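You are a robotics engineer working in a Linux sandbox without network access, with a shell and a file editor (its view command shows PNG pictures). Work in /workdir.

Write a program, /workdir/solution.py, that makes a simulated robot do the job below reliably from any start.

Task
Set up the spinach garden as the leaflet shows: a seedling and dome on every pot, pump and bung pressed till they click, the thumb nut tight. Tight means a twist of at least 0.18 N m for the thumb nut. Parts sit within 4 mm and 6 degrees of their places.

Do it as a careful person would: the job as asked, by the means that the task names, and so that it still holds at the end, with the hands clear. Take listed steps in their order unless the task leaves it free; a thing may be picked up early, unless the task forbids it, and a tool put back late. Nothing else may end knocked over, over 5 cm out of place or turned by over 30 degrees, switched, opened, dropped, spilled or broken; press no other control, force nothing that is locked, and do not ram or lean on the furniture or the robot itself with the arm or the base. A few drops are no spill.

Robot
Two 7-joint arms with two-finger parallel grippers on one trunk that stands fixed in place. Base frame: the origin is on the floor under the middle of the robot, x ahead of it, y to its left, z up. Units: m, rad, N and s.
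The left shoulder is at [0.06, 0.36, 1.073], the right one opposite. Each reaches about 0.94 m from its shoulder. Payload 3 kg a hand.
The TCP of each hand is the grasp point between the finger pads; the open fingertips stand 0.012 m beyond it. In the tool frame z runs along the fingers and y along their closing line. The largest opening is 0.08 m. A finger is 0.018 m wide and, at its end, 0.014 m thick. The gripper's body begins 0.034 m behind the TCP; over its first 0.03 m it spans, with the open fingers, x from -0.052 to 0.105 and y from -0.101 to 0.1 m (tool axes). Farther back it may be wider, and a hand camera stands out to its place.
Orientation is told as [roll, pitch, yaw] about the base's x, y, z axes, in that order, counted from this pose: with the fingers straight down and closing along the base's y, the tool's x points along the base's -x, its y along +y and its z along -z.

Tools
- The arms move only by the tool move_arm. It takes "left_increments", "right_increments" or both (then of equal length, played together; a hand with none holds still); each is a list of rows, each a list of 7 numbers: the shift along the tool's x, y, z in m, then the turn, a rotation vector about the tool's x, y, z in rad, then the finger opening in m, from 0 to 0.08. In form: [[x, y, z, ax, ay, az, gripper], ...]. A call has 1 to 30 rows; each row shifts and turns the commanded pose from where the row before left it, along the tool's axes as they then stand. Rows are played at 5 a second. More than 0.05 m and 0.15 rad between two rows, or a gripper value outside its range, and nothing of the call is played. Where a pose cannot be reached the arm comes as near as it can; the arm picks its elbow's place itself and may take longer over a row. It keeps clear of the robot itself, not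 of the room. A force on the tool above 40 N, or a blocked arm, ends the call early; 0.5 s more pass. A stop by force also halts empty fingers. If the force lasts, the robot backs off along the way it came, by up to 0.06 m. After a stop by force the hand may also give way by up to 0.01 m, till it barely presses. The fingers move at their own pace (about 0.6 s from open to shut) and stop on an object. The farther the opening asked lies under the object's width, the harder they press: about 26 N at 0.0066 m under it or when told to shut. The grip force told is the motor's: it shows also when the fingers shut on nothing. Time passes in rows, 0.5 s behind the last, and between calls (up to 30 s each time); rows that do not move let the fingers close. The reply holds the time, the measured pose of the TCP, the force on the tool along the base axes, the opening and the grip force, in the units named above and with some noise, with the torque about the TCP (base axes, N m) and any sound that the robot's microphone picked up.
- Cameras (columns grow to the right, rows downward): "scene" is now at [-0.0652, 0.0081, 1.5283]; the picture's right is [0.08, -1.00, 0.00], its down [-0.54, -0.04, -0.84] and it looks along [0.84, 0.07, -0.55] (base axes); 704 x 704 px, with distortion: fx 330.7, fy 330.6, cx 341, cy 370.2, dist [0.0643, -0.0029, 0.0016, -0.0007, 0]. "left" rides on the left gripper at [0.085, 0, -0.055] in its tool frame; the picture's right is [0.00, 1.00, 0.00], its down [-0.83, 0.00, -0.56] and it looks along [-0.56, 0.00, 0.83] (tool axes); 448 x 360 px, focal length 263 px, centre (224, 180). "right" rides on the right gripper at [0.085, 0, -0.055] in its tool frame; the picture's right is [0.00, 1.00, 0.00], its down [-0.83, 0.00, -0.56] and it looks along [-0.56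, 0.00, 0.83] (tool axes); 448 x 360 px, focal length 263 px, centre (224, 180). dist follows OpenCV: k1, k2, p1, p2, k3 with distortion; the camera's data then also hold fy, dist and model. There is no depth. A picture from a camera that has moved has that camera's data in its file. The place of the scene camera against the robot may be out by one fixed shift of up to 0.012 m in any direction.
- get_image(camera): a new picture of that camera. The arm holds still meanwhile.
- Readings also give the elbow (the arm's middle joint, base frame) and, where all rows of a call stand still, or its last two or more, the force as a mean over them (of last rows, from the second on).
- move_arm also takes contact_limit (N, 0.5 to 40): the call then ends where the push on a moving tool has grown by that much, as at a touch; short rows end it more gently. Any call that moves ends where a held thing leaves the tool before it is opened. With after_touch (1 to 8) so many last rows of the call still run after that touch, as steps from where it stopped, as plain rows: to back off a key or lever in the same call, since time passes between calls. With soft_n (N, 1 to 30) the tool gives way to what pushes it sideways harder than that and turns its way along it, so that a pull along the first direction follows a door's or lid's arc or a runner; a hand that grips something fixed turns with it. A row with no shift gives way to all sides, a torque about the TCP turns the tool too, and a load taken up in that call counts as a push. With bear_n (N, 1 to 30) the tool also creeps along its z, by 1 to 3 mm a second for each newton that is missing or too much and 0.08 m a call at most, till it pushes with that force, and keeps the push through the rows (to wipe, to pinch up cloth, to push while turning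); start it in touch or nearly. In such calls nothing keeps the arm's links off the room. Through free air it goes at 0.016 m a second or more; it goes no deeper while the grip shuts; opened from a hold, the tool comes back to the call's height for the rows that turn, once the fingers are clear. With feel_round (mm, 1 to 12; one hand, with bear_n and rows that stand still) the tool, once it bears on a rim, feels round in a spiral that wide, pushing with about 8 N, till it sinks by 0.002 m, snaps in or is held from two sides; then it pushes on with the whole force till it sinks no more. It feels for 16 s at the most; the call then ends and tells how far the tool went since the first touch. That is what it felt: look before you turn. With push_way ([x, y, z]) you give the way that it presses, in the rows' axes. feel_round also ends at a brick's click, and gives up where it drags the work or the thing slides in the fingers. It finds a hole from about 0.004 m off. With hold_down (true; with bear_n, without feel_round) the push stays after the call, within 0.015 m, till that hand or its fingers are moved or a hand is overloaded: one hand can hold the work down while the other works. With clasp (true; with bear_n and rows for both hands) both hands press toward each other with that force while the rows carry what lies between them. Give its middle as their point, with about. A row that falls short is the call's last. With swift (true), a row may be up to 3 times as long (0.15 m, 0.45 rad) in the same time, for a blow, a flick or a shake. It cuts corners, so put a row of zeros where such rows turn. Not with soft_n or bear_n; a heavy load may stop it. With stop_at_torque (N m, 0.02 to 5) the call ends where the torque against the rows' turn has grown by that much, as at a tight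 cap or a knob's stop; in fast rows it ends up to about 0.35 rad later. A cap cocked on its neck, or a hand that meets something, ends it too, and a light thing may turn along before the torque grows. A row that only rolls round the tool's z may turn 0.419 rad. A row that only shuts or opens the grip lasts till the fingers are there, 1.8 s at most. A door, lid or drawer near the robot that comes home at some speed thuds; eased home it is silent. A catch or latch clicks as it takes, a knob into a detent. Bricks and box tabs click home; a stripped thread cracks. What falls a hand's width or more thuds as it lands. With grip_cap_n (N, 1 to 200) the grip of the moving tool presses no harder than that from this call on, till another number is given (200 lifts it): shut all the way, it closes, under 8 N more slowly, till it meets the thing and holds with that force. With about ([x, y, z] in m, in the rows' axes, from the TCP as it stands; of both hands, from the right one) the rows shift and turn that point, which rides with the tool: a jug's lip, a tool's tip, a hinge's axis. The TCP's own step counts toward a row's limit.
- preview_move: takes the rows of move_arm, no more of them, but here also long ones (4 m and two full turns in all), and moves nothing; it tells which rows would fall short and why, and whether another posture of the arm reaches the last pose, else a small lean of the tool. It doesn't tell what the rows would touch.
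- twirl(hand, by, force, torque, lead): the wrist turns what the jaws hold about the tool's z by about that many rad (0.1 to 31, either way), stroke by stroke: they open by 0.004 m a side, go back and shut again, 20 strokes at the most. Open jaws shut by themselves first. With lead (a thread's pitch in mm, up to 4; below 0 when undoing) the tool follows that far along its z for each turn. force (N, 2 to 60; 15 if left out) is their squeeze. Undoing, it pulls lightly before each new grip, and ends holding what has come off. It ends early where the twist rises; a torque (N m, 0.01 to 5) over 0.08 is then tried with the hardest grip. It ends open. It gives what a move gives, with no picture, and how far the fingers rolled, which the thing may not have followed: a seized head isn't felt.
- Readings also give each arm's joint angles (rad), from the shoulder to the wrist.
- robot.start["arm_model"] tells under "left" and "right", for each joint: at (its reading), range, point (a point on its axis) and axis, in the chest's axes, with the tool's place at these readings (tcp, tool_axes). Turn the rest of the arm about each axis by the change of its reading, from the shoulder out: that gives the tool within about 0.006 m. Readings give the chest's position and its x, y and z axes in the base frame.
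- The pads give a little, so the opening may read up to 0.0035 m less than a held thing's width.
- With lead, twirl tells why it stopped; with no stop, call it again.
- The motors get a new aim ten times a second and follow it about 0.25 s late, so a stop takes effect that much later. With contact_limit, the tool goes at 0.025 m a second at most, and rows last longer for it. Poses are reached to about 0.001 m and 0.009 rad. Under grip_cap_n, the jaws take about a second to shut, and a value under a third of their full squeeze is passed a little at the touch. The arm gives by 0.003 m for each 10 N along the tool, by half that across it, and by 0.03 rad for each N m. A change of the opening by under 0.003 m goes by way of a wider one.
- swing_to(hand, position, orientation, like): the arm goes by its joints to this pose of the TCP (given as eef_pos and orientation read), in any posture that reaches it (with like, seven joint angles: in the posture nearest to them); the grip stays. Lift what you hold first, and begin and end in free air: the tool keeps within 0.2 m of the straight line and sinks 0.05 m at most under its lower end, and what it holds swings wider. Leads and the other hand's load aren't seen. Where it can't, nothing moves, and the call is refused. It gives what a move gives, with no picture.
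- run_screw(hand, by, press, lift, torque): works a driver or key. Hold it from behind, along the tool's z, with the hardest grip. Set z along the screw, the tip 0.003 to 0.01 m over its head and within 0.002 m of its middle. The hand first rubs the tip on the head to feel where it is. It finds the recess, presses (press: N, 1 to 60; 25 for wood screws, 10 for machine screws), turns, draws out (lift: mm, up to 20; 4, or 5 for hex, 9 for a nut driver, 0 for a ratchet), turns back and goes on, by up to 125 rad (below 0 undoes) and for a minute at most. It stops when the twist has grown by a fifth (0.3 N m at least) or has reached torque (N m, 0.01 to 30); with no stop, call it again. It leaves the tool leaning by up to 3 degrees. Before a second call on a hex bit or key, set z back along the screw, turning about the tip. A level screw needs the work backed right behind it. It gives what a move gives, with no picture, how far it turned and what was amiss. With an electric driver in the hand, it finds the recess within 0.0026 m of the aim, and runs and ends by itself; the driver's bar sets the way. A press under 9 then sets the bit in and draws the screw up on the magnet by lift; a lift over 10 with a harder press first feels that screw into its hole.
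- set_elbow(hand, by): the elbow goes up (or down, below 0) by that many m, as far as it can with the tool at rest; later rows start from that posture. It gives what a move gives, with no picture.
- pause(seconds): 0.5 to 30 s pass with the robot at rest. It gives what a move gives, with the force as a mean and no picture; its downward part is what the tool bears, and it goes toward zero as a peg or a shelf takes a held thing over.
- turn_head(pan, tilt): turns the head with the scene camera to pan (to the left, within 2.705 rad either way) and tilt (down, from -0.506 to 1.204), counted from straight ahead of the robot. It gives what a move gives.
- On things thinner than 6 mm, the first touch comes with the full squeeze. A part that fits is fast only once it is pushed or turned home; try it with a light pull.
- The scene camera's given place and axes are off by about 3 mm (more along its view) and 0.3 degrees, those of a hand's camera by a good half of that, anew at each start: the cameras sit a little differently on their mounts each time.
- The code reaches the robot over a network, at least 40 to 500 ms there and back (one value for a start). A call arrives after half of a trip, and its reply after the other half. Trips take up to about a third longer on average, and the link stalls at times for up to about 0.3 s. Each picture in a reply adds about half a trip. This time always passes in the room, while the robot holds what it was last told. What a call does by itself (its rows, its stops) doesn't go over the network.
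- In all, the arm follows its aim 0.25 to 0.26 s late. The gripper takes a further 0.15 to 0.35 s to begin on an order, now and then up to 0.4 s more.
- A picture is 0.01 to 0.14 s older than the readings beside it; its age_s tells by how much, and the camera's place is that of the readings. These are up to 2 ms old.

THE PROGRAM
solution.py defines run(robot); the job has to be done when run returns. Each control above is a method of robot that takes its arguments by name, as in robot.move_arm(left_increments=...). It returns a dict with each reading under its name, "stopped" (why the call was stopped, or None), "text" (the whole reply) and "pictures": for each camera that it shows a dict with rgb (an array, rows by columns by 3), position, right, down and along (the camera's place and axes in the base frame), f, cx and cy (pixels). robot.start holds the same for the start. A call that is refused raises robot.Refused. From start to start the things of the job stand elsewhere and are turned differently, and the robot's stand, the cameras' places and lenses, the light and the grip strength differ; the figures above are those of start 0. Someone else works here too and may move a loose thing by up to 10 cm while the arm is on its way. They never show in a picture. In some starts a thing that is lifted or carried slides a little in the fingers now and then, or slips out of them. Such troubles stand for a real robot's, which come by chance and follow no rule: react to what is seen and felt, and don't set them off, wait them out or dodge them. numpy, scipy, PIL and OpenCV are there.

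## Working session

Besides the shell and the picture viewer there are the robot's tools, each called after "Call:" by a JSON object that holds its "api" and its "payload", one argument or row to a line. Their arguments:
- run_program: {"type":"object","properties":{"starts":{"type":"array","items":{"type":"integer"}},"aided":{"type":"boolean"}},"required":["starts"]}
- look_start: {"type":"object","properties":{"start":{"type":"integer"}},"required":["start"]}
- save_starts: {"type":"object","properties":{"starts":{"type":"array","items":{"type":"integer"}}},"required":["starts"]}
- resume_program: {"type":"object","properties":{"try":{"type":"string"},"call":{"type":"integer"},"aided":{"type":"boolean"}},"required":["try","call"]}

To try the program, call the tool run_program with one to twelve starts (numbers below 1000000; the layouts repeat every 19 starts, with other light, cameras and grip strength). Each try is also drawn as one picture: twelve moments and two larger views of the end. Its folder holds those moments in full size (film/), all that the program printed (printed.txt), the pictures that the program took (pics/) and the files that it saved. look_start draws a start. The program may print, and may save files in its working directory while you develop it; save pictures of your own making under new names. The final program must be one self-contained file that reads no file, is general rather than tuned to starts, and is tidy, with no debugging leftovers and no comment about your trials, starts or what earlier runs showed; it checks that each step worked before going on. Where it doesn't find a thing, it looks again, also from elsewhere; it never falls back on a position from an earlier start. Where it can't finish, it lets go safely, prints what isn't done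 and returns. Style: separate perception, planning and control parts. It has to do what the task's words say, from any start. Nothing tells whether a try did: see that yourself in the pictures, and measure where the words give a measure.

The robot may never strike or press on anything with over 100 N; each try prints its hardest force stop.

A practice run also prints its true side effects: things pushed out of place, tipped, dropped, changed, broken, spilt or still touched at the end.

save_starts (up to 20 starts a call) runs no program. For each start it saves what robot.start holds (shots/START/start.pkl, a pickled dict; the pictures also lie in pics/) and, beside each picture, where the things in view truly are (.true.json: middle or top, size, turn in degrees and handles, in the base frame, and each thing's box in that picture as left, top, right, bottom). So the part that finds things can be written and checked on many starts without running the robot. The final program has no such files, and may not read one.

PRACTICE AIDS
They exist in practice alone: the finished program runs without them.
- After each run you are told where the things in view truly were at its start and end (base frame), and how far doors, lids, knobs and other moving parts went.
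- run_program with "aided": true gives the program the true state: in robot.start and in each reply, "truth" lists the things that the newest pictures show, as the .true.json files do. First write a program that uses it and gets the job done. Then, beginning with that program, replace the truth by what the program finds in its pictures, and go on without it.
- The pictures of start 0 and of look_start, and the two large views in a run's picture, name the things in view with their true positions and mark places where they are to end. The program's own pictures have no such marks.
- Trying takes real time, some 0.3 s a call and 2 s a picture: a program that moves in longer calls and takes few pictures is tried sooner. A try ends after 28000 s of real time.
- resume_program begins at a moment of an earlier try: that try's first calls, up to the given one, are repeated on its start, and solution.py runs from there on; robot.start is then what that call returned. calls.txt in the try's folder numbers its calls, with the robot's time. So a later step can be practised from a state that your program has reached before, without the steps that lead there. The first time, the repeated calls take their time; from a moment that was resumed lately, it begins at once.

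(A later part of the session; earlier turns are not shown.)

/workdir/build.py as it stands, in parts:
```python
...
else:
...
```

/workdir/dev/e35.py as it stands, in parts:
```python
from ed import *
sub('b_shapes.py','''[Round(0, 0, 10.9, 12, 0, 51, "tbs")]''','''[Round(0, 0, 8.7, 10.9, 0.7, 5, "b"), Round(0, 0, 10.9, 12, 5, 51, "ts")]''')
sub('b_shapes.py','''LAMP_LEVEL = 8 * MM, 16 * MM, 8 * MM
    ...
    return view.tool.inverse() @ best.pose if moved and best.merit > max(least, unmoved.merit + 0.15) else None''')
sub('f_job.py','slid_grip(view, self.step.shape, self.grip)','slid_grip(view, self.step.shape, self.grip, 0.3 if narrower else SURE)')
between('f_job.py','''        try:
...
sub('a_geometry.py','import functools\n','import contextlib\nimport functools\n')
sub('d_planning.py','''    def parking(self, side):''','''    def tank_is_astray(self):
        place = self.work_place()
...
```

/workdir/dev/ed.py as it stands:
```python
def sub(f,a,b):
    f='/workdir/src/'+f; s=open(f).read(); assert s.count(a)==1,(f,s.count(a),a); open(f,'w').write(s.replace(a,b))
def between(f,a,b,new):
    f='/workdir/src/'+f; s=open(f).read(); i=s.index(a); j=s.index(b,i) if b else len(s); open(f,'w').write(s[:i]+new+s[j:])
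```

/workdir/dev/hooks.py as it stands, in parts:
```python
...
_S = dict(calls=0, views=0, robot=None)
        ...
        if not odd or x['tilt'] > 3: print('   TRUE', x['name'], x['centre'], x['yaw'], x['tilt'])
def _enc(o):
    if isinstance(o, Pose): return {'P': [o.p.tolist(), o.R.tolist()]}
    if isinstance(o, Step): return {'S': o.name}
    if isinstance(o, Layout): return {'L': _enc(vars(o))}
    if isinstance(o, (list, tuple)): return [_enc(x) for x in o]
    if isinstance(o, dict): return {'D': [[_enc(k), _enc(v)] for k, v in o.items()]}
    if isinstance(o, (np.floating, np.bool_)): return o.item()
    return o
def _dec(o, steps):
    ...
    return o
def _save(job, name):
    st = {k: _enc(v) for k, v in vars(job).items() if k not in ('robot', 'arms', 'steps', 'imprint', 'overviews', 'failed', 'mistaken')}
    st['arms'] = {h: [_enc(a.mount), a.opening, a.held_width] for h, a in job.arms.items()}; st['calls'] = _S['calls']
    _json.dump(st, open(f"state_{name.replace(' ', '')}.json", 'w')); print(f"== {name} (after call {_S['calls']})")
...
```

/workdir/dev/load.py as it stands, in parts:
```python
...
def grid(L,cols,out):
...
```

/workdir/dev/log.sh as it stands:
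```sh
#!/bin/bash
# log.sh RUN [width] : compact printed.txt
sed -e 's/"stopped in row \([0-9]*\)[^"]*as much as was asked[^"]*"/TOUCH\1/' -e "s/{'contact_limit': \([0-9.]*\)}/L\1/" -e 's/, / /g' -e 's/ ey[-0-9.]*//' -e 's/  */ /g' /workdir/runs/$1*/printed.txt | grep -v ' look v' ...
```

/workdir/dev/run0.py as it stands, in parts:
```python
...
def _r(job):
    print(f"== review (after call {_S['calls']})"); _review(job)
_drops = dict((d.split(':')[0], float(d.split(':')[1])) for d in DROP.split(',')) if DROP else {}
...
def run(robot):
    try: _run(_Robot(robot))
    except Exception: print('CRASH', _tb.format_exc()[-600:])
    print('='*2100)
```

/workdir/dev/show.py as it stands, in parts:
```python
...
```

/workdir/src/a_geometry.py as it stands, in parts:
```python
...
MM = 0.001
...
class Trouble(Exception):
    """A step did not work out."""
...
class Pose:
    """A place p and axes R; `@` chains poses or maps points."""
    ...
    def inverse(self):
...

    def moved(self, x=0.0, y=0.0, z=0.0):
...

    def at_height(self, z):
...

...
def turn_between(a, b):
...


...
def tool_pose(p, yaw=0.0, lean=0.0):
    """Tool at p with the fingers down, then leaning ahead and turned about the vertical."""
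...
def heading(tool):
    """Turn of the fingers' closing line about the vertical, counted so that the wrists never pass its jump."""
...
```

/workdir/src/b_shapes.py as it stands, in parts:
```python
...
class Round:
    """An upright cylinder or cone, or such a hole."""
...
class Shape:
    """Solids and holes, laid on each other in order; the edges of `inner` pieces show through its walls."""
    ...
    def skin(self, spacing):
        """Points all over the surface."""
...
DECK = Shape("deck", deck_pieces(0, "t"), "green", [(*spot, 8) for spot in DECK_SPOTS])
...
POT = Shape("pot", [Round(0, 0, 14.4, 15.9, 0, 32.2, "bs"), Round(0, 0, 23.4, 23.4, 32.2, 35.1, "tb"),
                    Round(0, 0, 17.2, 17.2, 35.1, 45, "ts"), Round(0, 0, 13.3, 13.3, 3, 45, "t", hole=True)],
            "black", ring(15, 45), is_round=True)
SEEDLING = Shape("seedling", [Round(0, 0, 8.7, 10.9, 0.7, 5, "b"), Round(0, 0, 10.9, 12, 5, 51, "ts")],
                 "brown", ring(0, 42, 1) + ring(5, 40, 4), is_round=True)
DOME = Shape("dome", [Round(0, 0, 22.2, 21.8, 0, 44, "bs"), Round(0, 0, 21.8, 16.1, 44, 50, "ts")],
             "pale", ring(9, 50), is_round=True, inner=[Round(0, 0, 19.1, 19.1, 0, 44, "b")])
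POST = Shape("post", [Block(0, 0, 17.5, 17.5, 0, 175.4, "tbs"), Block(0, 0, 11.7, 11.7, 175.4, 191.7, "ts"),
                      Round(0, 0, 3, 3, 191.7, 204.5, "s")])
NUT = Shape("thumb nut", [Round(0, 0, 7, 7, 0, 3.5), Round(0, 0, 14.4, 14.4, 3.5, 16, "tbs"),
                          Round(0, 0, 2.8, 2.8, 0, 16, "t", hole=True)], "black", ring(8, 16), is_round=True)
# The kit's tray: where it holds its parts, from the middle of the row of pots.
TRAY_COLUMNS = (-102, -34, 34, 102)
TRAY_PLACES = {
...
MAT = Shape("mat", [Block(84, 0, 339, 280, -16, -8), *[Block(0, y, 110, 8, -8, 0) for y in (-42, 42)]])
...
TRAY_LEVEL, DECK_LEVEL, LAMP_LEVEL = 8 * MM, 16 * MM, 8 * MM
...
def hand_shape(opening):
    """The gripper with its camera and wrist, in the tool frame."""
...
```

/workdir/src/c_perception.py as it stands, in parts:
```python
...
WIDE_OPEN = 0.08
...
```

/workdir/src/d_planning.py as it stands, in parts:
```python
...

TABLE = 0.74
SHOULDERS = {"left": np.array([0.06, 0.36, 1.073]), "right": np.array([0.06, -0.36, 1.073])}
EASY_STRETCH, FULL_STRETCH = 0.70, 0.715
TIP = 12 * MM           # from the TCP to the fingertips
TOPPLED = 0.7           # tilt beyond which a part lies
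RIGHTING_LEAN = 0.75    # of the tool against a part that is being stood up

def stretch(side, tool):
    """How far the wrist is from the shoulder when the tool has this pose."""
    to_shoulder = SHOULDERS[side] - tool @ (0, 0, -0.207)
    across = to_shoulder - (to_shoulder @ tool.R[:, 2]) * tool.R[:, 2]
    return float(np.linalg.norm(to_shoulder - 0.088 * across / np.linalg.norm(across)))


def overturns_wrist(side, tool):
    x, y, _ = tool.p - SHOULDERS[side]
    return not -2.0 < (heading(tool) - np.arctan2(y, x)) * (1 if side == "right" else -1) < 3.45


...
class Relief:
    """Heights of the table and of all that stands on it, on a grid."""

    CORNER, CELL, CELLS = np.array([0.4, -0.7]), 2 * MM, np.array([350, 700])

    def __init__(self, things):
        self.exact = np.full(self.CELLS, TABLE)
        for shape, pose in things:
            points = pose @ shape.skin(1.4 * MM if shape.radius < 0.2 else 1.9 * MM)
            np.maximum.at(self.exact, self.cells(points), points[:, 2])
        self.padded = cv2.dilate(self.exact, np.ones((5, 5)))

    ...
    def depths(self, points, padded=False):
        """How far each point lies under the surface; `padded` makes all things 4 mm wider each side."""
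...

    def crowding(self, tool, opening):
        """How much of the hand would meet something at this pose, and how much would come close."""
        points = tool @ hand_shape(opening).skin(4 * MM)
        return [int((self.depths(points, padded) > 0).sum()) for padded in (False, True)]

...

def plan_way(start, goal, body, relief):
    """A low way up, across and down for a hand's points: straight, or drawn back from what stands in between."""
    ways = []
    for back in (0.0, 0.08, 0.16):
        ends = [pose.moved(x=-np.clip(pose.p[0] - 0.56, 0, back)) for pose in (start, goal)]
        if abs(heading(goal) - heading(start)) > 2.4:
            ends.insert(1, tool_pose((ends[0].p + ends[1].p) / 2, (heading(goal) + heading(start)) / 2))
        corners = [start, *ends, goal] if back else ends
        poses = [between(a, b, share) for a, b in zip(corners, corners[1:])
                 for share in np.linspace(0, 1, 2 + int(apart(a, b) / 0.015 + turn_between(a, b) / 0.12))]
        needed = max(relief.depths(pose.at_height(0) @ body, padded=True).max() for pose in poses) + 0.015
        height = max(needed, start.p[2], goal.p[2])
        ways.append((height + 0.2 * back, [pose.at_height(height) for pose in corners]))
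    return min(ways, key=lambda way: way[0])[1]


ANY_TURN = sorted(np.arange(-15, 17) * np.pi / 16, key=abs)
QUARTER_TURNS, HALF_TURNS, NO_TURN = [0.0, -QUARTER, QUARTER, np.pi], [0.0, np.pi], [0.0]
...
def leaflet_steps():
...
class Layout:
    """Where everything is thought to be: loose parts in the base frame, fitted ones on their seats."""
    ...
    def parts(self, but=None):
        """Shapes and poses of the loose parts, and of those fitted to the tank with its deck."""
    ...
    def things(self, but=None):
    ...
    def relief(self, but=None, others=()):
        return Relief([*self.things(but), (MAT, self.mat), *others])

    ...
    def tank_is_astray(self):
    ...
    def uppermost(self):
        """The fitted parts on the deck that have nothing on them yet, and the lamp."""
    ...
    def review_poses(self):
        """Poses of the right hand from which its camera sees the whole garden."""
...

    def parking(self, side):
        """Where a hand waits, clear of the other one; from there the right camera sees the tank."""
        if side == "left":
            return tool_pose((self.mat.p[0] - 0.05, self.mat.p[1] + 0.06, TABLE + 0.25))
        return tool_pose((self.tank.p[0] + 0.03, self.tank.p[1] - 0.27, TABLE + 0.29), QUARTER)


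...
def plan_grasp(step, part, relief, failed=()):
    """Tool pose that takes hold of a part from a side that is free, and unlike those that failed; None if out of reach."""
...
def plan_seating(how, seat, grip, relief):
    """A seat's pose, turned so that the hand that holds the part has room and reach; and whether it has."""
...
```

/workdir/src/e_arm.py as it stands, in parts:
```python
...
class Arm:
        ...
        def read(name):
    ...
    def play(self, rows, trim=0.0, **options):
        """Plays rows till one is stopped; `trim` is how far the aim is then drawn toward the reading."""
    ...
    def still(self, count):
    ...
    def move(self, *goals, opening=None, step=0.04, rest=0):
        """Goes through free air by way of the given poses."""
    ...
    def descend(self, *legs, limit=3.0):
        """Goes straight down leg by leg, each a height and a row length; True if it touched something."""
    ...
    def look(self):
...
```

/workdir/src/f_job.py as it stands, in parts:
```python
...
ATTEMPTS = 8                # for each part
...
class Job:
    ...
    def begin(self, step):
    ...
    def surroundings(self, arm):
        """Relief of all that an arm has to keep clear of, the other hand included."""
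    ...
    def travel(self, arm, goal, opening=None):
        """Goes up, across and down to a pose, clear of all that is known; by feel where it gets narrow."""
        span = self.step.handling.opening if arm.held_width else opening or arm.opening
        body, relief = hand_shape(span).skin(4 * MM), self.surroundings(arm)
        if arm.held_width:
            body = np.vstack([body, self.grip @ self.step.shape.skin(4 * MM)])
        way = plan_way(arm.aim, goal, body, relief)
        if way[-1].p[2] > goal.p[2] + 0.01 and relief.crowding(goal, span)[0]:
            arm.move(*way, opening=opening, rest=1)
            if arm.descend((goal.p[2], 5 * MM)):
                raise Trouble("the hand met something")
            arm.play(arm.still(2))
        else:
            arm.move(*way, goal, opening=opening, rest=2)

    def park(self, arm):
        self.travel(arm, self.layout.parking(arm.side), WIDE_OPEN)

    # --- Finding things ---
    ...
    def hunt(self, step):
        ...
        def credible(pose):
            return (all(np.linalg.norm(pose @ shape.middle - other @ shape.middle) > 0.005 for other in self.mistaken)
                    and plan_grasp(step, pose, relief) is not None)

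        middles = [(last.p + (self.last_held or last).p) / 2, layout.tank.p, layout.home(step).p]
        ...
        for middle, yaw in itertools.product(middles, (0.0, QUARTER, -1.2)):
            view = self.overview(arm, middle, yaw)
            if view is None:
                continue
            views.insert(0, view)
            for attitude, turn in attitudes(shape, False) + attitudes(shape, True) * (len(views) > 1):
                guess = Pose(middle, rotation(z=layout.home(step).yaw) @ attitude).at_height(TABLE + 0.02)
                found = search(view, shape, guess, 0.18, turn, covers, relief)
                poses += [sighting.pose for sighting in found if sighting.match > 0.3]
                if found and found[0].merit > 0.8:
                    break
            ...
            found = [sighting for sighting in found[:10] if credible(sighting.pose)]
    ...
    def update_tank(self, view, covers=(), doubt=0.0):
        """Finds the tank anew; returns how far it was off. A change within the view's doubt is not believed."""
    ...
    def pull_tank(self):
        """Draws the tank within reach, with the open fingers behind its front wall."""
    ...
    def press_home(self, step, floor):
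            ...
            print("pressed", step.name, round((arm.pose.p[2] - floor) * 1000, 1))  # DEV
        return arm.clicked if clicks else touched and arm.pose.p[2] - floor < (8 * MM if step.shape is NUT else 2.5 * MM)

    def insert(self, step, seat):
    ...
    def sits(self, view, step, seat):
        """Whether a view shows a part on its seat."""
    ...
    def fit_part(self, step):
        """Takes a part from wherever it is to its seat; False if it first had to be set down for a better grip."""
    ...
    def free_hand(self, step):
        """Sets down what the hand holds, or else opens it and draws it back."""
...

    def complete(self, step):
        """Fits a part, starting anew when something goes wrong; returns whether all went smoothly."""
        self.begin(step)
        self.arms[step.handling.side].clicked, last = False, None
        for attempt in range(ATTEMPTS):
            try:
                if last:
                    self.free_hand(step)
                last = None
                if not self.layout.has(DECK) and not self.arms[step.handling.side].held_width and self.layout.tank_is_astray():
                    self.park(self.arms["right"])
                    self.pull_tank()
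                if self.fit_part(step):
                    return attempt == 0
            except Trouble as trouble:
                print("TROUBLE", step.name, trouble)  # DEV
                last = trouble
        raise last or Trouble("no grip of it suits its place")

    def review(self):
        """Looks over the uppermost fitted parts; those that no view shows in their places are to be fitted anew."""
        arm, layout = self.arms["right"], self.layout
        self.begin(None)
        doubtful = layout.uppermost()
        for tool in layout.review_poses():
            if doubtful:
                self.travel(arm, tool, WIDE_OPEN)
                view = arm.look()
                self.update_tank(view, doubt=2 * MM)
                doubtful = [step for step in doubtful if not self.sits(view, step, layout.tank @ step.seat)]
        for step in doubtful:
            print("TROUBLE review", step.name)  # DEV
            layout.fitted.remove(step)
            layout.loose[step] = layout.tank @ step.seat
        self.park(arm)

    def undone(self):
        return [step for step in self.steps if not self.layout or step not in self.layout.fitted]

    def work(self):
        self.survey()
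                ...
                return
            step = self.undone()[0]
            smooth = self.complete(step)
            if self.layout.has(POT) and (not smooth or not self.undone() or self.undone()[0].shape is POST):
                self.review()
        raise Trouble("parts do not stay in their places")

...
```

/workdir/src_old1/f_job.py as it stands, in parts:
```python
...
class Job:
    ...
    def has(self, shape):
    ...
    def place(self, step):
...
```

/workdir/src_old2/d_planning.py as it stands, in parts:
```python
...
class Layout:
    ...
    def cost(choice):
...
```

View /workdir/tmp/a.png

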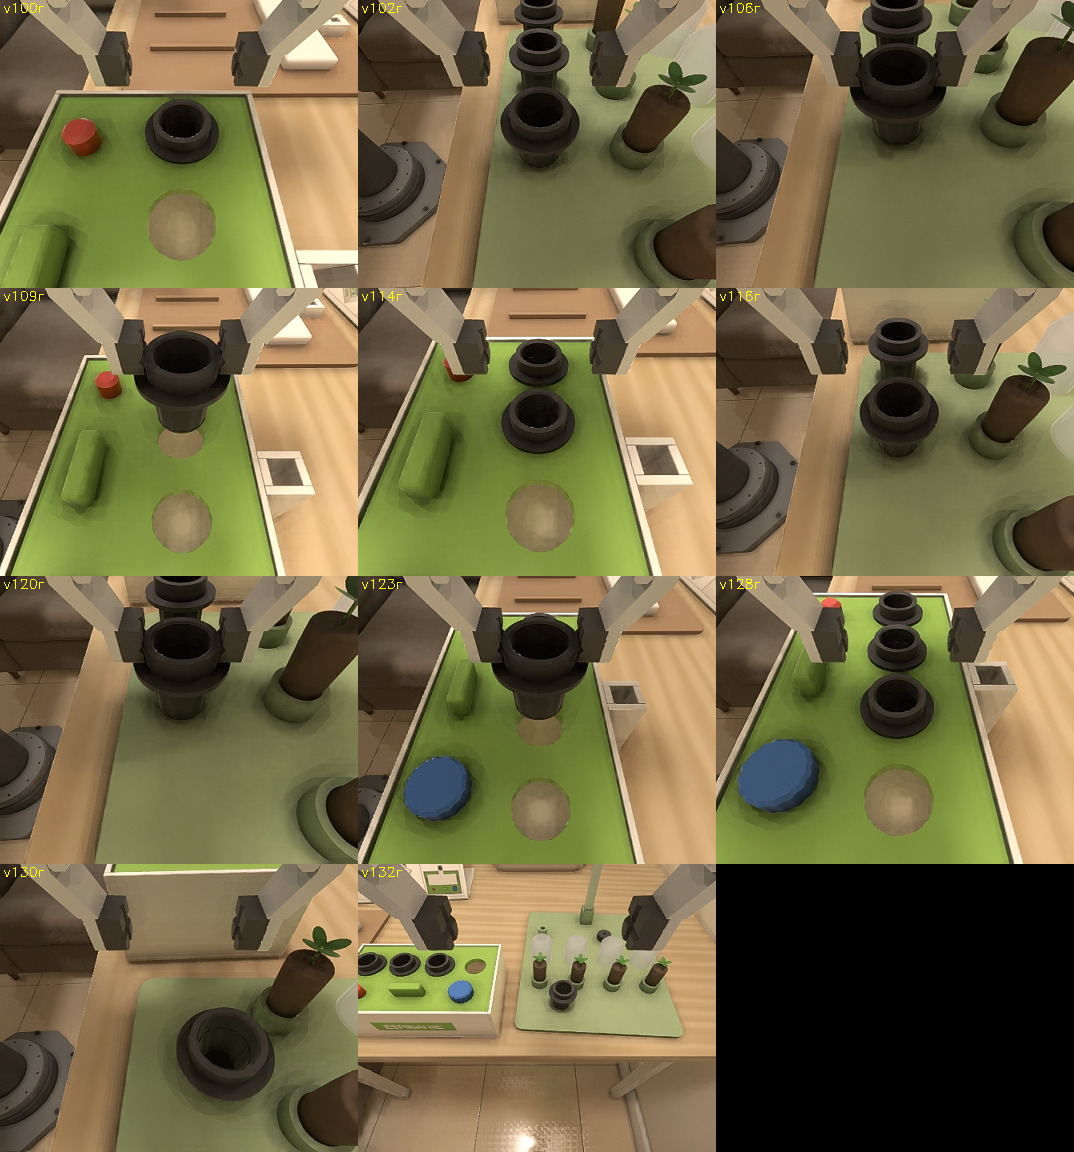

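```bash
cd /workdir/dev && cat > e36.py <<'EOF'
from ed import *
sub('f_job.py','''            return (all(np.linalg.norm(pose @ shape.middle - other @ shape.middle) > 0.005 for other in self.mistaken)
                    and plan_grasp(step, pose, relief) is not None)
''','''            taken = [(other, 5 * MM) for other in self.mistaken] + [(other, 20 * MM) for kind, other in covers if kind is shape]
            return (all(np.linalg.norm(pose @ shape.middle - other @ shape.middle) > room for other, room in taken)
                    and plan_grasp(step, pose, relief) is not None)
''')
sub('f_job.py','''poses += [sighting.pose for sighting in found if sighting.match > 0.3]
                if found''','''found = [sighting for sighting in found if sighting.match > 0.3 and credible(sighting.pose)]
                poses += [sighting.pose for sighting in found]
                if found''')
sub('f_job.py','''        return arm.clicked if clicks else touched and arm.pose.p[2] - floor < (8 * MM if step.shape is NUT else 2.5 * MM)
''','''        if clicks:
            return arm.clicked
        if not touched and not arm.descend((floor - 0.012, MM)):
            raise Trouble("nothing bears it in its place")
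        return arm.pose.p[2] - floor < (8 * MM if step.shape is NUT else max(2.5 * MM, how.entry / 4))
''')
between('f_job.py','''    def complete''','''    def undone''','''    def complete(self, step):
        """Fits a part, starting anew when something goes wrong; returns whether all went smoothly."""
        self.begin(step)
        arm, layout = self.arms[step.handling.side], self.layout
        arm.clicked, last = False, None
        for attempt in range(ATTEMPTS):
            try:
                if last:
                    would_not_go_in = arm.held_width
                    self.free_hand(step)
                    if would_not_go_in and not self.review():
                        return True
                last = None
                if not layout.has(DECK) and layout.tank_is_astray():
                    self.park(self.arms["right"])
                    self.pull_tank()
                if self.fit_part(step):
                    return attempt == 0
            except Trouble as trouble:
                print("TROUBLE", step.name, trouble)  # DEV
                last = trouble
        raise last or Trouble("no grip of it suits its place")

    def review(self):
        """Looks over the uppermost fitted parts; True if all sit. The others are to be fitted anew."""
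        arm, layout = self.arms["right"], self.layout
        doubtful = layout.uppermost()
        if not doubtful:
            return True
        self.park(self.arms["left"])
        for tool in layout.review_poses():
            if doubtful:
                self.travel(arm, tool, WIDE_OPEN)
                view = arm.look()
                self.update_tank(view, doubt=2 * MM)
                doubtful = [step for step in doubtful if not self.sits(view, step, layout.tank @ step.seat)]
        for step in doubtful:
            print("TROUBLE review", step.name)  # DEV
            layout.fitted.remove(step)
            layout.loose[step] = layout.tank @ step.seat
        self.park(arm)
        return not doubtful

''')
sub('f_job.py','''            step = self.undone()[0]
            smooth = self.complete(step)
            if self.layout.has(POT) and (not smooth or not self.undone() or self.undone()[0].shape is POST):
''','''            smooth = self.complete(self.undone()[0])
            if not smooth or not self.undone() or self.undone()[0].shape is POST:
''')
sub('f_job.py','''        self.travel(arm, self.layout.parking(arm.side), WIDE_OPEN)
''','''        place = self.layout.parking(arm.side)
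        if np.linalg.norm(place.p - arm.pose.p) > 0.01:
            self.travel(arm, place, WIDE_OPEN)
''')
EOF
python3 e36.py; cd ..; sed -i 's/_review(job)$/return _review(job)/' dev/run0.py; grep -n "_review" dev/run0.py; python3 build.py dev state=runs/027_start101/state_pot1.json "drop=pot 1:0.3,pot 3:0.75,seedling 1:0.25,seedling 2:0.55,seedling 4:0.8,dome 1:0.3,dome 2:0.6,dome 4:0.7" stop=post
```

```text
2:_complete, _review, _travel, _work = Job.complete, Job.review, Job.travel, Job.work
8:    print(f"== review (after call {_S['calls']})"); return _review(job)
resume at call 69
1723 lines
```

Call:
{"api": "resume_program", "payload": {
  "try": "027_start101",
  "call": 69,
  "aided": true
}}

```text
start 101: the program ran to its end; ended at 125 s after 3 calls; force stops 0; side effects: none; picture: runs/028_start101/film.png
truly, at the start (base frame, m): garden tank middle [0.85, 0.014, 0.778], turned -86.0 degrees; planting deck middle [0.685, 0.344, 0.77], turned -99.0 degrees; net pot middle [0.62, -0.173, 0.77], turned -90.0 degrees; spinach seedling middle [0.687, -0.173, 0.781], turned -90.0 degrees; seedling dome middle [0.755, -0.173, 0.773], turned -90.0 degrees; net pot middle [0.62, -0.241, 0.77], turned -90.0 degrees; spinach seedling middle [0.687, -0.241, 0.781], turned -90.0 degrees; seedling dome middle [0.755, -0.241, 0.773], turned -90.0 degrees; net pot middle [0.62, -0.309, 0.77], turned -90.0 degrees; spinach seedling middle [0.687, -0.309, 0.781], turned -90.0 degrees; seedling dome middle [0.755, -0.309, 0.773], turned -90.0 degrees; net pot middle [0.62, -0.377, 0.77], turned -90.0 degrees; spinach seedling middle [0.687, -0.377, 0.781], turned -90.0 degrees; seedling dome middle [0.755, -0.377, 0.773], turned -90.0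 degrees; level stick middle [0.823, -0.173, 0.781], turned -90.0 degrees; lamp post middle [0.89, -0.275, 0.85], turned -90.0 degrees
truly, at the end (base frame, m): garden tank middle [0.667, 0.011, 0.778], turned -92.0 degrees; planting deck middle [0.653, 0.011, 0.82], turned -92.0 degrees; net pot middle [0.62, -0.173, 0.77], turned -90.0 degrees; spinach seedling middle [0.687, -0.173, 0.781], turned -90.0 degrees; seedling dome middle [0.755, -0.173, 0.773], turned -90.0 degrees; net pot middle [0.62, -0.241, 0.77], turned -90.0 degrees; spinach seedling middle [0.687, -0.241, 0.781], turned -90.0 degrees; seedling dome middle [0.755, -0.241, 0.773], turned -90.0 degrees; net pot middle [0.62, -0.309, 0.77], turned -90.0 degrees; spinach seedling middle [0.687, -0.309, 0.781], turned -90.0 degrees; seedling dome middle [0.755, -0.309, 0.773], turned -90.0 degrees; net pot middle [0.62, -0.377, 0.77], turned -90.0 degrees; spinach seedling middle [0.687, -0.377, 0.781], turned -90.0 degrees; seedling dome middle [0.755, -0.377, 0.773], turned -90.0 degrees; level stick middle [0.618, 0.087, 0.797], turned -92.0 degrees; lamp post middle [0.89, -0.275, 0.85], turned -90.0 degrees
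7whnnw7hp6-python3-3.13.15/lib/python3.13/json/encoder.py", line 442, in _iterencode
    o = _default(o)
    raise TypeError(f'Object of type {o.__class__.__name__} '
                    f'is not JSON serializable')
TypeError: Object of type function is not JSON serializable

====================================================================================================================================================================================================================================================================================================================================================================================================================================================================================================================================================================================================================================================================================================================================================================================================================================================================================================================================================================================================================================================================================================================================================================================================================================================================================================================================================================================================================================================================================================================================================================================================================================================================================================================================================================================================================================================================================================================================================================================================================================================================================================================================================================================
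```

```bash
cd /workdir && sed -i "s/if k not in ('robot', 'arms', 'steps', 'imprint', 'overviews', 'failed', 'mistaken')}/if k not in ('robot', 'arms', 'steps', 'imprint', 'overviews', 'failed', 'mistaken') and not callable(v)}/" dev/hooks.py && python3 - <<'EOF'
f='/workdir/dev/run0.py'; s=open(f).read()
s=s.replace("    print('='*2100)\n","    _print('='*2100); _print('; '.join(_notes)[-1200:])\n")
s='''_print, _notes = print, []
def print(*a, **k):
    t = ' '.join(map(str, a))
    if t.startswith(('TROUBLE', 'ALL DONE', 'Stopped', 'CRASH', 'tight', 'STOPPED')): _notes.append(t.replace('TROUBLE ', '')[-300:] + f" #{_S['calls']}")
    _print(*a, **k)
'''+s
open(f,'w').write(s)
EOF
python3 build.py dev state=runs/027_start101/state_pot1.json "drop=pot 1:0.3,pot 3:0.75,seedling 1:0.25,seedling 2:0.55,seedling 4:0.8,dome 1:0.3,dome 2:0.6,dome 4:0.7" stop=post
```

```text
resume at call 69
1728 lines
```

Call:
{"api": "resume_program", "payload": {
  "try": "027_start101",
  "call": 69,
  "aided": true
}}

```text
start 101: the program ran to its end; ended at 225 s after 56 calls; force stops 0; side effects: none; picture: runs/029_start101/film.png
truly, at the start (base frame, m): garden tank middle [0.85, 0.014, 0.778], turned -86.0 degrees; planting deck middle [0.685, 0.344, 0.77], turned -99.0 degrees; net pot middle [0.62, -0.173, 0.77], turned -90.0 degrees; spinach seedling middle [0.687, -0.173, 0.781], turned -90.0 degrees; seedling dome middle [0.755, -0.173, 0.773], turned -90.0 degrees; net pot middle [0.62, -0.241, 0.77], turned -90.0 degrees; spinach seedling middle [0.687, -0.241, 0.781], turned -90.0 degrees; seedling dome middle [0.755, -0.241, 0.773], turned -90.0 degrees; net pot middle [0.62, -0.309, 0.77], turned -90.0 degrees; spinach seedling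 middle [0.687, -0.309, 0.781], turned -90.0 degrees; seedling dome middle [0.755, -0.309, 0.773], turned -90.0 degrees; net pot middle [0.62, -0.377, 0.77], turned -90.0 degrees; spinach seedling middle [0.687, -0.377, 0.781], turned -90.0 degrees; seedling dome middle [0.755, -0.377, 0.773], turned -90.0 degrees; level stick middle [0.823, -0.173, 0.781], turned -90.0 degrees; lamp post middle [0.89, -0.275, 0.85], turned -90.0 degrees
truly, at the end (base frame, m): garden tank middle [0.667, 0.011, 0.778], turned -92.0 degrees; planting deck middle [0.653, 0.011, 0.82], turned -92.0 degrees; net pot middle [0.62, -0.173, 0.771], turned -91.0 degrees; spinach seedling middle [0.687, -0.173, 0.781], turned -89.0 degrees; seedling dome middle [0.755, -0.173, 0.773], turned -90.0 degrees; net pot middle [0.62, -0.241, 0.77], turned -90.0 degrees; spinach seedling middle [0.687, -0.241, 0.781], turned -90.0 degrees; seedling dome middle [0.755, -0.241, 0.773], turned -90.0 degrees; net pot middle [0.62, -0.309, 0.77], turned -90.0 degrees; spinach seedling middle [0.687, -0.309, 0.781], turned -90.0 degrees; seedling dome middle [0.755, -0.309, 0.773], turned -90.0 degrees; net pot middle [0.657, -0.2, 0.768], turned 179.0 degrees; spinach seedling middle [0.687, -0.377, 0.781], turned -90.0 degrees; seedling dome middle [0.755, -0.377, 0.773], turned -90.0 degrees; level stick middle [0.618, 0.087, 0.797], turned -92.0 degrees; lamp post middle [0.89, -0.275, 0.85], turned -90.0 degrees
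=======================================================================================================================================================================================================================================================================================================================================================================================================================================================================================================================================================================================================================================================================================================================================================================================================================================================================================================================================================================================================================================================================================================================================================================================================================================================================================================================================================================================================================================================================================================================================================================================================================================================================================================================================================================================================================================================================================================================================================================================
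pot 1 DROPPED on purpose #79; pot 1 the fingers met something beside it #90; pot 1 the right arm did not get where it was sent (out of reach) #94; pot 1 the right arm did not get where it was sent (out of reach) #99; pot 1 the right arm did not get where it was sent (out of reach) #104; pot 1 the right arm did not get where it was sent (out of reach) #109; pot 1 the right arm did not get where it was sent (out of reach) #114; pot 1 the right arm did not get where it was sent (out of reach) #118; Stopped at the pot 1: the right arm did not get where it was sent (out of reach). #124
```

```bash
cd /workdir && dev/log.sh 029 170 | awk '/ #76 /,/ #101 /' | cut -c1-170; cd dev; python3 show.py 029 3 0.9 80-99
```

```text
 #76 t136.0 r 5 p[618.0 -377.0 838.0] o[0.0 0.0 1.567] F[-0.3 -0.9 -0.2] M[-0.02 0.02 -0.02] w33.3/36.4 
 #77 t138.7 r 6 p[636.8 -235.8 890.0] o[0.002 0.002 1.555] F[0.5 0.2 -0.4] M[0.02 -0.01 -0.01] w33.3/35.7 
 #78 t140.6 r 1 {'grip_cap_n': 200} p[636.8 -235.8 890.1] o[0.002 0.002 1.555] F[0.07 -0.07 -0.01] M[-0.02 0.01 -0.03] w48.6/0.0 
 #79 t141.7 r 3 p[636.9 -234.9 890.2] o[0.002 0.002 1.555] F[-0.01 0.13 -0.15] M[0.03 -0.05 0.01] w48.6/0.1 
TROUBLE pot 1 DROPPED on purpose
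 #80 t142.5 r 1 p[637.5 -235.9 919.5] o[0.002 0.002 1.555] F[0.7 -0.5 -0.9] M[0.02 0.02 0.0] w48.6/0.1 
 #81 t145.1 r 10 p[618.6 -377.4 825.6] o[-0.002 0.002 1.567] F[0.38 -0.25 -0.58] M[0.0 -0.02 0.01] w48.6/0.1 
 TRUE net pot [0.657 -0.2 0.768] 179.0 74
 fit pot: [ 618.6 -377.3 748. ] y0.1 t0.0 d[-1.5 0.3 0. ] m0.09 v1.00
 search pot 0.007 nothing
 #83 t150.0 r 20 p[510.6 -306.2 1003.1] o[0.002 0.0 -0.002] F[0.11 0.17 -0.08] M[-0.01 0.01 -0.02] w79.9/0.0 
 TRUE net pot [0.657 -0.2 0.768] 179.0 74
 search r180 0.3s pot: [ 596.1 -192.3 783.1] y0.1 t0.0 d[-32.4 114. 23.1] m0.64 v1.00
 search r180 6.7s pot: [ 619.2 -240.1 804.1] y88.4 t74.5 d[-9.3 66.1 44.1] m0.65 v1.00
 fallen1 pot: [ 612.4 -178.1 755.6] y0.1 t3.6 d[ 16.3 14.2 -27.5] m0.80 v0.99
 fallen1 pot: [ 592.8 -251.2 783.1] y0.1 t0.0 d[ 0.3 -0. 0. ] m0.60 v1.00
 fallen1 pot: [ 611.3 -178.5 756.4] y0.1 t4.2 d[ 16.8 8.9 -26.7] m0.79 v1.00
 fallen1 pot: [ 588.5 -311.4 783.1] y0.1 t0.0 d[ 1.2 -0.7 -0. ] m0.55 v1.00
 fallen1 pot: [ 618.6 -240. 804.1] y87.2 t74.5 d[-0.5 0.1 0. ] m0.70 v1.00
 fallen1 pot: [ 641.3 -169. 806.5] y-154.9 t74.5 d[0.6 0. 0. ] m0.59 v1.00
 fallen1 pot: [ 642.2 -186.4 806.5] y-173.3 t74.5 d[0.9 0.3 0. ] m0.54 v1.00
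 fallen1 pot: [ 628.7 -212.7 804.7] y-133.7 t74.5 d[0.7 0.7 0. ] m0.54 v1.00
 #85 t161.6 r 16 p[626.2 -424.2 1003.0] o[-0.005 -0.002 1.572] F[-0.21 0.04 0.11] M[0.02 0.01 0.02] w79.9/0.1 
 TRUE net pot [0.657 -0.2 0.768] 179.0 74
 search r180 0.3s pot: [ 622.3 -273.8 783.1] y0.1 t0.0 d[-6.2 32.4 23.1] m0.61 v0.96
 search r180 8.0s pot: [ 655. -221.3 761.5] y85.1 t74.5 d[26.5 84.9 1.5] m0.88 v0.91
 fallen2 pot: [ 618.8 -240. 804.1] y87.5 t74.5 d[ 0.2 -0. -0. ] m0.57 v1.00
 fallen2 pot: [ 657.1 -215.4 750.9] y0.1 t0.0 d[-0.5 0.9 -0. ] m0.51 v0.92
 fallen2 pot: [ 655.4 -221.6 761.5] y85.3 t74.5 d[ 0.4 -0.3 0. ] m0.83 v0.92
 #87 t175.9 r 15 p[659.9 -173.3 833.5] o[0.002 -0.003 1.492] F[0.53 0.39 -0.14] M[-0.03 -0.02 0.02] w48.2/0.1 
 TRUE net pot [0.657 -0.2 0.768] 179.0 74
 fit pot: [ 655.1 -222.5 761.5] y85.2 t74.5 d[-0.4 -0.9 0. ] m0.94 v1.00
 fallen3 pot: [ 655.1 -222.4 761.5] y85.3 t74.5 d[-0.3 -0.8 0. ] m0.82 v1.00
 #89 t177.0 r 1 p[660.1 -174.6 826.1] o[-0.009 -0.005 1.49] F[-1.6 -0.8 9.3] M[-0.05 -0.22 -0.04] w47.9/0.2 
 #90 t177.9 r 12 L3.0 p[659.8 -174.4 826.2] o[-0.009 -0.004 1.49] F[1.2 -0.6 0.7] M[0.01 -0.02 0.01] w48.0/0.1 [TOUCH2]
TROUBLE pot 1 the fingers met something beside it
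 #91 t178.9 r 2 p[658.1 -173.4 899.3] o[-0.005 -0.003 1.491] F[1.2 0.4 -1.3] M[0.0 -0.02 -0.02] w48.0/0.2 
 #92 t181.3 r 9 p[656.1 -173.3 829.9] o[0.0 0.548 1.485] F[-0.15 0.41 -0.2] M[-0.03 -0.01 0.01] w48.0/0.0 
 TRUE net pot [0.657 -0.2 0.768] 179.0 74
 fit pot: [ 654.9 -222.6 761.5] y85.1 t74.5 d[-0.2 -0.1 0. ] m0.82 v0.95
 #94 t182.1 r 1 p[658.9 -172.9 828.6] o[-0.023 0.547 1.471] F[-4.8 -2.3 20.6] M[-0.02 -0.52 -0.03] w47.4/0.0 
TROUBLE pot 1 the right arm did not get where it was sent (out of reach)
 #95 t183.1 r 2 p[660.0 -173.5 891.3] o[0.0 0.546 1.485] F[0.7 0.7 -0.2] M[0.02 0.01 0.01] w47.8/0.2 
 #96 t185.9 r 11 p[681.7 -259.5 1029.6] o[0.003 0.004 1.574] F[0.04 0.06 -0.19] M[0.0 0.0 -0.02] w80.1/0.0 
 #97 t189.3 r 12 p[659.0 -175.6 829.9] o[-0.002 0.555 1.489] F[0.23 0.37 -0.42] M[-0.02 -0.02 -0.01] w47.9/0.0 
 TRUE net pot [0.657 -0.2 0.768] 179.0 74
 fit pot: [ 655. -222.7 761.5] y85.2 t74.5 d[ 0.1 -0.1 0. ] m0.81 v0.97
 #99 t190.2 r 1 p[661.4 -174.5 828.3] o[-0.028 0.551 1.473] F[-2.5 -2.3 21.4] M[-0.05 -0.52 -0.06] w47.5/0.1 
TROUBLE pot 1 the right arm did not get where it was sent (out of reach)
 #100 t191.1 r 2 p[660.8 -174.3 889.9] o[-0.002 0.553 1.489] F[-0.2 -0.7 0.5] M[0.01 0.0 0.0] w47.9/0.0 
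 #101 t193.9 r 11 p[682.1 -259.3 1032.1] o[0.005 0.007 1.571] F[0.32 -0.21 0.36] M[0.01 0.02 -0.02] w79.7/0.1 
```

View /workdir/tmp/a.png

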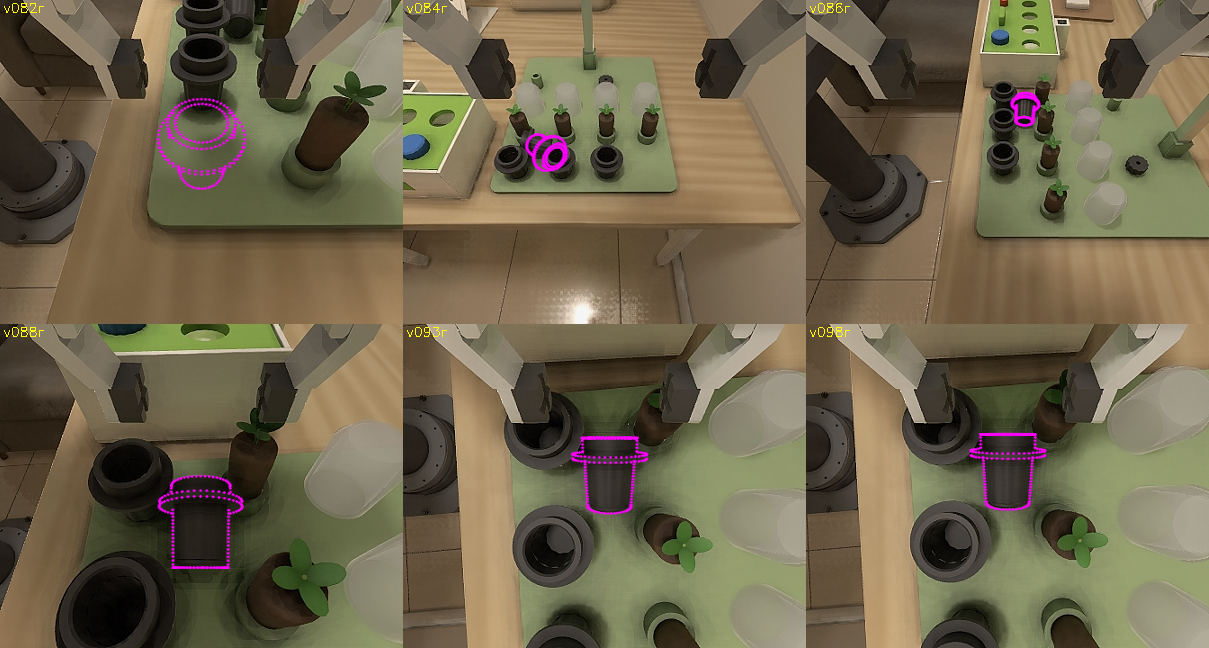

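```bash
cd /workdir && cp -r src src_old3
cd dev && cat t8.py && cat > e37.py <<'EOF'
from ed import *
sub('b_shapes.py','TRAY_COLUMNS = (-102, -34, 34, 102)','TRAY_COLUMNS = (102, 34, -34, -102)')
sub('b_shapes.py','''DOME = Shape(''','''LEAVES = Shape("leaves", [Round(0, 0, 15, 15, 56, 66)])
DOME = Shape(''')
between('d_planning.py','def stretch','def overturns_wrist','''def stretch(side, tool):
    """How far the wrist is from the shoulder when the tool has this pose (or each of an array of places)."""
    to_shoulder = SHOULDERS[side] - tool @ (0, 0, -0.207)
    across = to_shoulder - (to_shoulder @ tool.R[:, 2])[..., None] * tool.R[:, 2]
    return np.linalg.norm(to_shoulder - 0.088 * across / np.linalg.norm(across, axis=-1, keepdims=True), axis=-1)


''')
sub('d_planning.py','CORNER, CELL, CELLS = np.array([0.4, -0.7]), 2 * MM, np.array([350, 700])','CORNER, CELL, CELLS = np.array([0.3, -0.8]), 2 * MM, np.array([450, 800])')
sub('d_planning.py','''    def crowding(self''','''    def clear_height(self, tool, body):
        """The lowest height at which a tool, with these points in its frame, is clear of everything."""
        return float(self.depths(tool.at_height(0) @ body, padded=True).max())

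    def clear_heights(self, axes, body, xs, ys):
        """That height for a tool with given axes at each node of a grid."""
        points = body @ axes.T
        points = points[np.argsort(points[:, 2])]
        underside = points[np.unique(np.round(points[:, :2] / 0.008) @ (1000, 1), return_index=True)[1]]
        nodes = np.stack(np.meshgrid(xs, ys, [0.0], indexing="ij"), -1)
        return self.depths(nodes + underside, padded=True).max(-1)

    def crowding(self''')
between('d_planning.py','def plan_way','ANY_TURN =','''def turning(start, goal, share):
    """The tool's axes a share of the way through a turn, going the way round that the wrist can."""
    if abs(heading(goal) - heading(start)) > 2.4:
        middle = tool_pose(start.p, (heading(goal) + heading(start)) / 2)
        start, goal, share = (start, middle, 2 * share) if share < 0.5 else (middle, goal, 2 * share - 1)
    return between(start, goal, share).R


def plan_route(side, start, goal, body, relief, floor, front):
    """Start, two corners and goal of the route that is shortest and lowest; the hand turns between the corners."""
    pitch, turn = 0.01, max(turn_between(start, goal), abs(heading(goal) - heading(start)))
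    xs = np.arange(0.46, 0.97, pitch)
    ys = np.arange(max(min(start.p[1], goal.p[1]) - 0.1, -0.56), max(start.p[1], goal.p[1]) + 0.1, pitch)
    x, y = np.meshgrid(xs, ys, indexing="ij")
    costs = []
    for share in np.linspace(0, 1, 2 + int(turn / 0.4)):
        axes = turning(start, goal, share)
        heights = np.maximum(cv2.dilate(relief.clear_heights(axes, body, xs, ys), np.ones((3, 3))) + WAY_MARGIN, floor)
        strained = stretch(side, Pose(np.dstack([x, y, heights]), axes)) > EASY_STRETCH
        costs.append(heights - floor + 0.03 + 0.3 * strained + 0.1 * (x < front))

    def leg(a, b, cost, least=0.0):
        points = a[..., None, :] + (np.arange(24)[:, None] + 0.5) / 24 * (b - a)[..., None, :]
        nodes = np.clip(np.round((points - (xs[0], ys[0])) / pitch).astype(int), 0, np.array(cost.shape) - 1)
        length = np.linalg.norm(b - a, axis=-1)
        return cost[nodes[..., 0], nodes[..., 1]].mean(-1) * np.maximum(length, least) + 4e-4 * (length > 0)

    corners = np.vstack([start.p[:2], goal.p[:2], np.dstack([x, y])[2::3, ::3].reshape(-1, 2)])
    total = (leg(corners[0], corners, costs[0])[:, None] + leg(corners, corners[1], costs[-1])
             + leg(corners[:, None], corners, np.max(costs, axis=0), 0.04 * turn))
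    return corners[[0, *np.unravel_index(total.argmin(), total.shape), 1]], turn


def plan_way(side, start, goal, body, relief, floor, front):
    """Tool poses from over the start to over the goal, no lower than `floor` and mostly behind `front`.

    They rise only where the hand's points need it, so that a carried part is low over clear ground.
    """
    route, turn = plan_route(side, start, goal, body, relief, floor, front)
    poses = [start]
    for index, (a, b) in enumerate(zip(route, route[1:])):
        rows = int(np.ceil(max(np.linalg.norm(b - a) / 0.033, turn / 0.12 * (index == 1))))
        for share in np.linspace(0, 1, 4 * rows + 1)[1:]:
            poses.append(Pose([*(a + share * (b - a)), 0], turning(start, goal, np.clip(index - 1 + share, 0, 1))))
    heights = np.maximum([relief.clear_height(pose, body) + WAY_MARGIN for pose in poses], floor)
    heights = ndimage.maximum_filter1d(heights, 9)[::4]
    ends = np.r_[[start.p[2]] * 3, heights, [goal.p[2]] * 3]
    return [pose.at_height(height) for pose, height in zip(poses[::4], ndimage.grey_closing(ends, 3)[3:-3])]


''')
sub('d_planning.py','''TOPPLED =''','''WAY_MARGIN = 12 * MM    # kept under hand and part on their way
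TOPPLED =''')
sub('d_planning.py','''        return Relief([*self.things(but), (MAT, self.mat), *others])''','''        leaves = [(LEAVES, pose) for shape, pose in self.parts(but) if shape is SEEDLING]
        return Relief([*self.things(but), *leaves, (MAT, self.mat), *others])''')
between('f_job.py','''        """Goes up, across''','''    def park''','''        """Goes to a pose clear of all that is known; at the end by feel, if it is narrow there."""
        span = self.step.handling.opening if arm.held_width else opening or arm.opening
        body, relief = hand_shape(span).skin(4 * MM), self.surroundings(arm)
        floor, front = max(arm.aim.p[2], goal.p[2]), 0.0
        if arm.held_width:
            body = np.vstack([body, self.grip @ self.step.shape.skin(4 * MM)])
            floor, front = TABLE + TRAY_LEVEL + self.step.handling.top + TIP + 3 * MM, TABLE_FRONT + 0.07
        way = plan_way(arm.side, arm.aim, goal, body, relief, floor, front)
        if way[-1].p[2] > goal.p[2] + 0.01 and relief.crowding(goal, span)[0]:
            arm.move(*way, opening=opening, rest=1)
            if arm.descend((goal.p[2], 5 * MM)):
                raise Trouble("the hand met something")
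            arm.play(arm.still(2))
        else:
            arm.move(*way, goal, opening=opening, rest=2)

''')
sub('d_planning.py','TABLE = 0.74\n','TABLE, TABLE_FRONT = 0.74, 0.535\n')
EOF
python3 e37.py; cat > t12.py <<'EOF'
from load import *
import sys
exec(open('hooks.py').read().split('def _enc')[1].join(['def _enc','']).split('def _save')[0])
steps=leaflet_steps(); st=json.load(open('/workdir/runs/027_start101/state_pump.json')); L0=_dec(st['layout'],steps)
lay=Layout(steps,L0.tank,L0.tray,L0.mat); ims=[]
for step in steps:
    how=step.handling; rel=lay.relief(but=step); part=lay.loose[step]
    g=plan_grasp(step,part,rel); g=getattr(g,'tool',g); grip=g.inverse()@part
    seat,ok=plan_seating(how,lay.tank@step.seat,grip,rel); goal=seat.moved(z=how.hover)@grip.inverse()
    body=np.vstack([hand_shape(how.opening).skin(4*MM),grip@step.shape.skin(4*MM)])
    t=time.time(); way=plan_way(how.side,g.moved(z=.02),goal,body,rel,TABLE+TRAY_LEVEL+how.top+TIP+.003,TABLE_FRONT+.07); t=time.time()-t
    P=np.array([w@grip.p for w in way]); print(step.name,ok,f'{t:.2f}s',len(way),np.round((P[:,2]-TABLE)*1000).astype(int).tolist())
    im=cv2.cvtColor(np.clip((rel.exact-TABLE)*2000+40,0,255).astype(np.uint8),8)
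    c=((np.array([w.p for w in way])[:,:2]-rel.CORNER)/rel.CELL).astype(np.int32)
    for a,z in zip(c,P[:,2]): cv2.circle(im,(int(a[1]),int(a[0])),2,(0,255,0) if z<TABLE+.05 else (0,0,255),-1)
    im=im[100:340,170:640][::-1,::-1].copy(); cv2.putText(im,step.name,(3,14),0,.5,(0,255,255)); 
    if step.number in (0,3): ims.append(im)
    del lay.loose[step]; lay.fitted.append(step)
grid(ims,3,'/workdir/tmp/a.png')
EOF
python3 t12.py
```

```text
from load import *
import sys
steps=leaflet_steps()
LAY={}
if os.path.exists('lay.pkl'): LAY=pickle.load(open('lay.pkl','rb'))
else:
  for s in range(19):
    st=pickle.load(open(f'/workdir/shots/{s}/start.pkl','rb')); V={h:View(st['pictures'][h],.08,mount_from_fingers(st['pictures'][h],.08) or Pose()) for h in ('left','right')}
    P=[search(V[h],sh,g,.18,t)[0] for sh,h,g,t in ((TANK,"left",upright(.8,0,TABLE),.6),(TRAY,"right",upright(.66,-.3,.748),.3),(DECK,"left",upright(.72,.3,.756),.35))]
    LAY[s]=[(p.pose.p,p.pose.R,p.match,p.in_view) for p in P]
  pickle.dump(LAY,open('lay.pkl','wb'))
def layout(s):
    lay=Layout(steps,*[Pose(p,R) for p,R,_,_ in LAY[s]]); lay.tank=lay.work_place(); return lay
if __name__=='__main__':
 for n in range(19):
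  lay=layout(n); out=[]
  for s in steps:
    h=s.handling; part=lay.loose[s]; R=lay.relief(but=s); g=plan_grasp(s,part,R); grip=squared_grip(s,g,part)
    seat,ok=plan_seating(h,lay.tank@s.seat,grip,R); tool=seat@grip.inverse()
    a=awkwardness(h,[g],R)[0]; t1=wrap(heading(g)-part.yaw-h.yaw); t2=wrap(seat.yaw-lay.tank.yaw)
    if any(a) or abs(t1)>.05 or abs(t2)>.05 or not ok: out.append(f"{s.name}: {t1:.2f} lean{np.arccos(-g.R[2,2]):.2f} {[int(x) for x in a]} {t2:.2f} {ok}")
    del lay.loose[s]; lay.fitted.append(s)
  print(n,[(round(m,2),round(v,2)) for _,_,m,v in LAY[n]],out)
pump True 0.28s 17 [28, 36, 36, 39, 39, 39, 69, 70, 70, 70, 88, 88, 88, 88, 28, 28, 28]
deck True 0.26s 14 [29, 29, 29, 29, 29, 88, 88, 88, 88, 88, 88, 88, 88, 88]
level stick True 0.18s 12 [45, 45, 36, 36, 36, 88, 88, 88, 86, 86, 86, 86]
bung True 0.13s 10 [35, 59, 70, 70, 78, 88, 88, 88, 88, 88]
pot 1 True 0.20s 10 [30, 88, 97, 97, 97, 97, 86, 86, 86, 86]
pot 2 True 0.18s 11 [28, 30, 30, 62, 88, 97, 97, 97, 97, 97, 97]
pot 3 True 0.20s 11 [28, 30, 30, 30, 30, 49, 88, 88, 88, 88, 88]
pot 4 True 0.20s 11 [28, 30, 30, 30, 30, 30, 30, 88, 88, 88, 88]
seedling 1 True 0.19s 12 [37, 37, 45, 45, 45, 45, 87, 87, 88, 98, 98, 98]
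seedling 2 True 0.18s 11 [38, 38, 38, 38, 87, 98, 98, 98, 98, 98, 98]
seedling 3 True 0.19s 11 [38, 38, 38, 38, 38, 38, 87, 98, 98, 98, 98]
seedling 4 True 0.20s 11 [37, 37, 37, 37, 37, 37, 37, 37, 88, 98, 98]
dome 1 True 0.20s 12 [33, 49, 49, 49, 49, 60, 88, 95, 123, 123, 123, 123]
dome 2 True 0.18s 12 [33, 33, 33, 49, 49, 49, 60, 88, 95, 123, 123, 123]
dome 3 True 0.21s 11 [33, 33, 33, 36, 36, 88, 123, 123, 123, 123, 123]
dome 4 True 0.19s 11 [33, 33, 33, 36, 36, 36, 36, 88, 123, 123, 123]
post True 0.22s 11 [54, 54, 54, 54, 54, 54, 54, 54, 88, 88, 88]
lamp True 0.25s 18 [26, 26, 26, 26, 28, 28, 28, 34, 86, 97, 97, 139, 139, 139, 152, 230, 243, 243]
thumb nut True 0.25s 11 [28, 28, 37, 178, 178, 178, 192, 194, 238, 243, 243]
```

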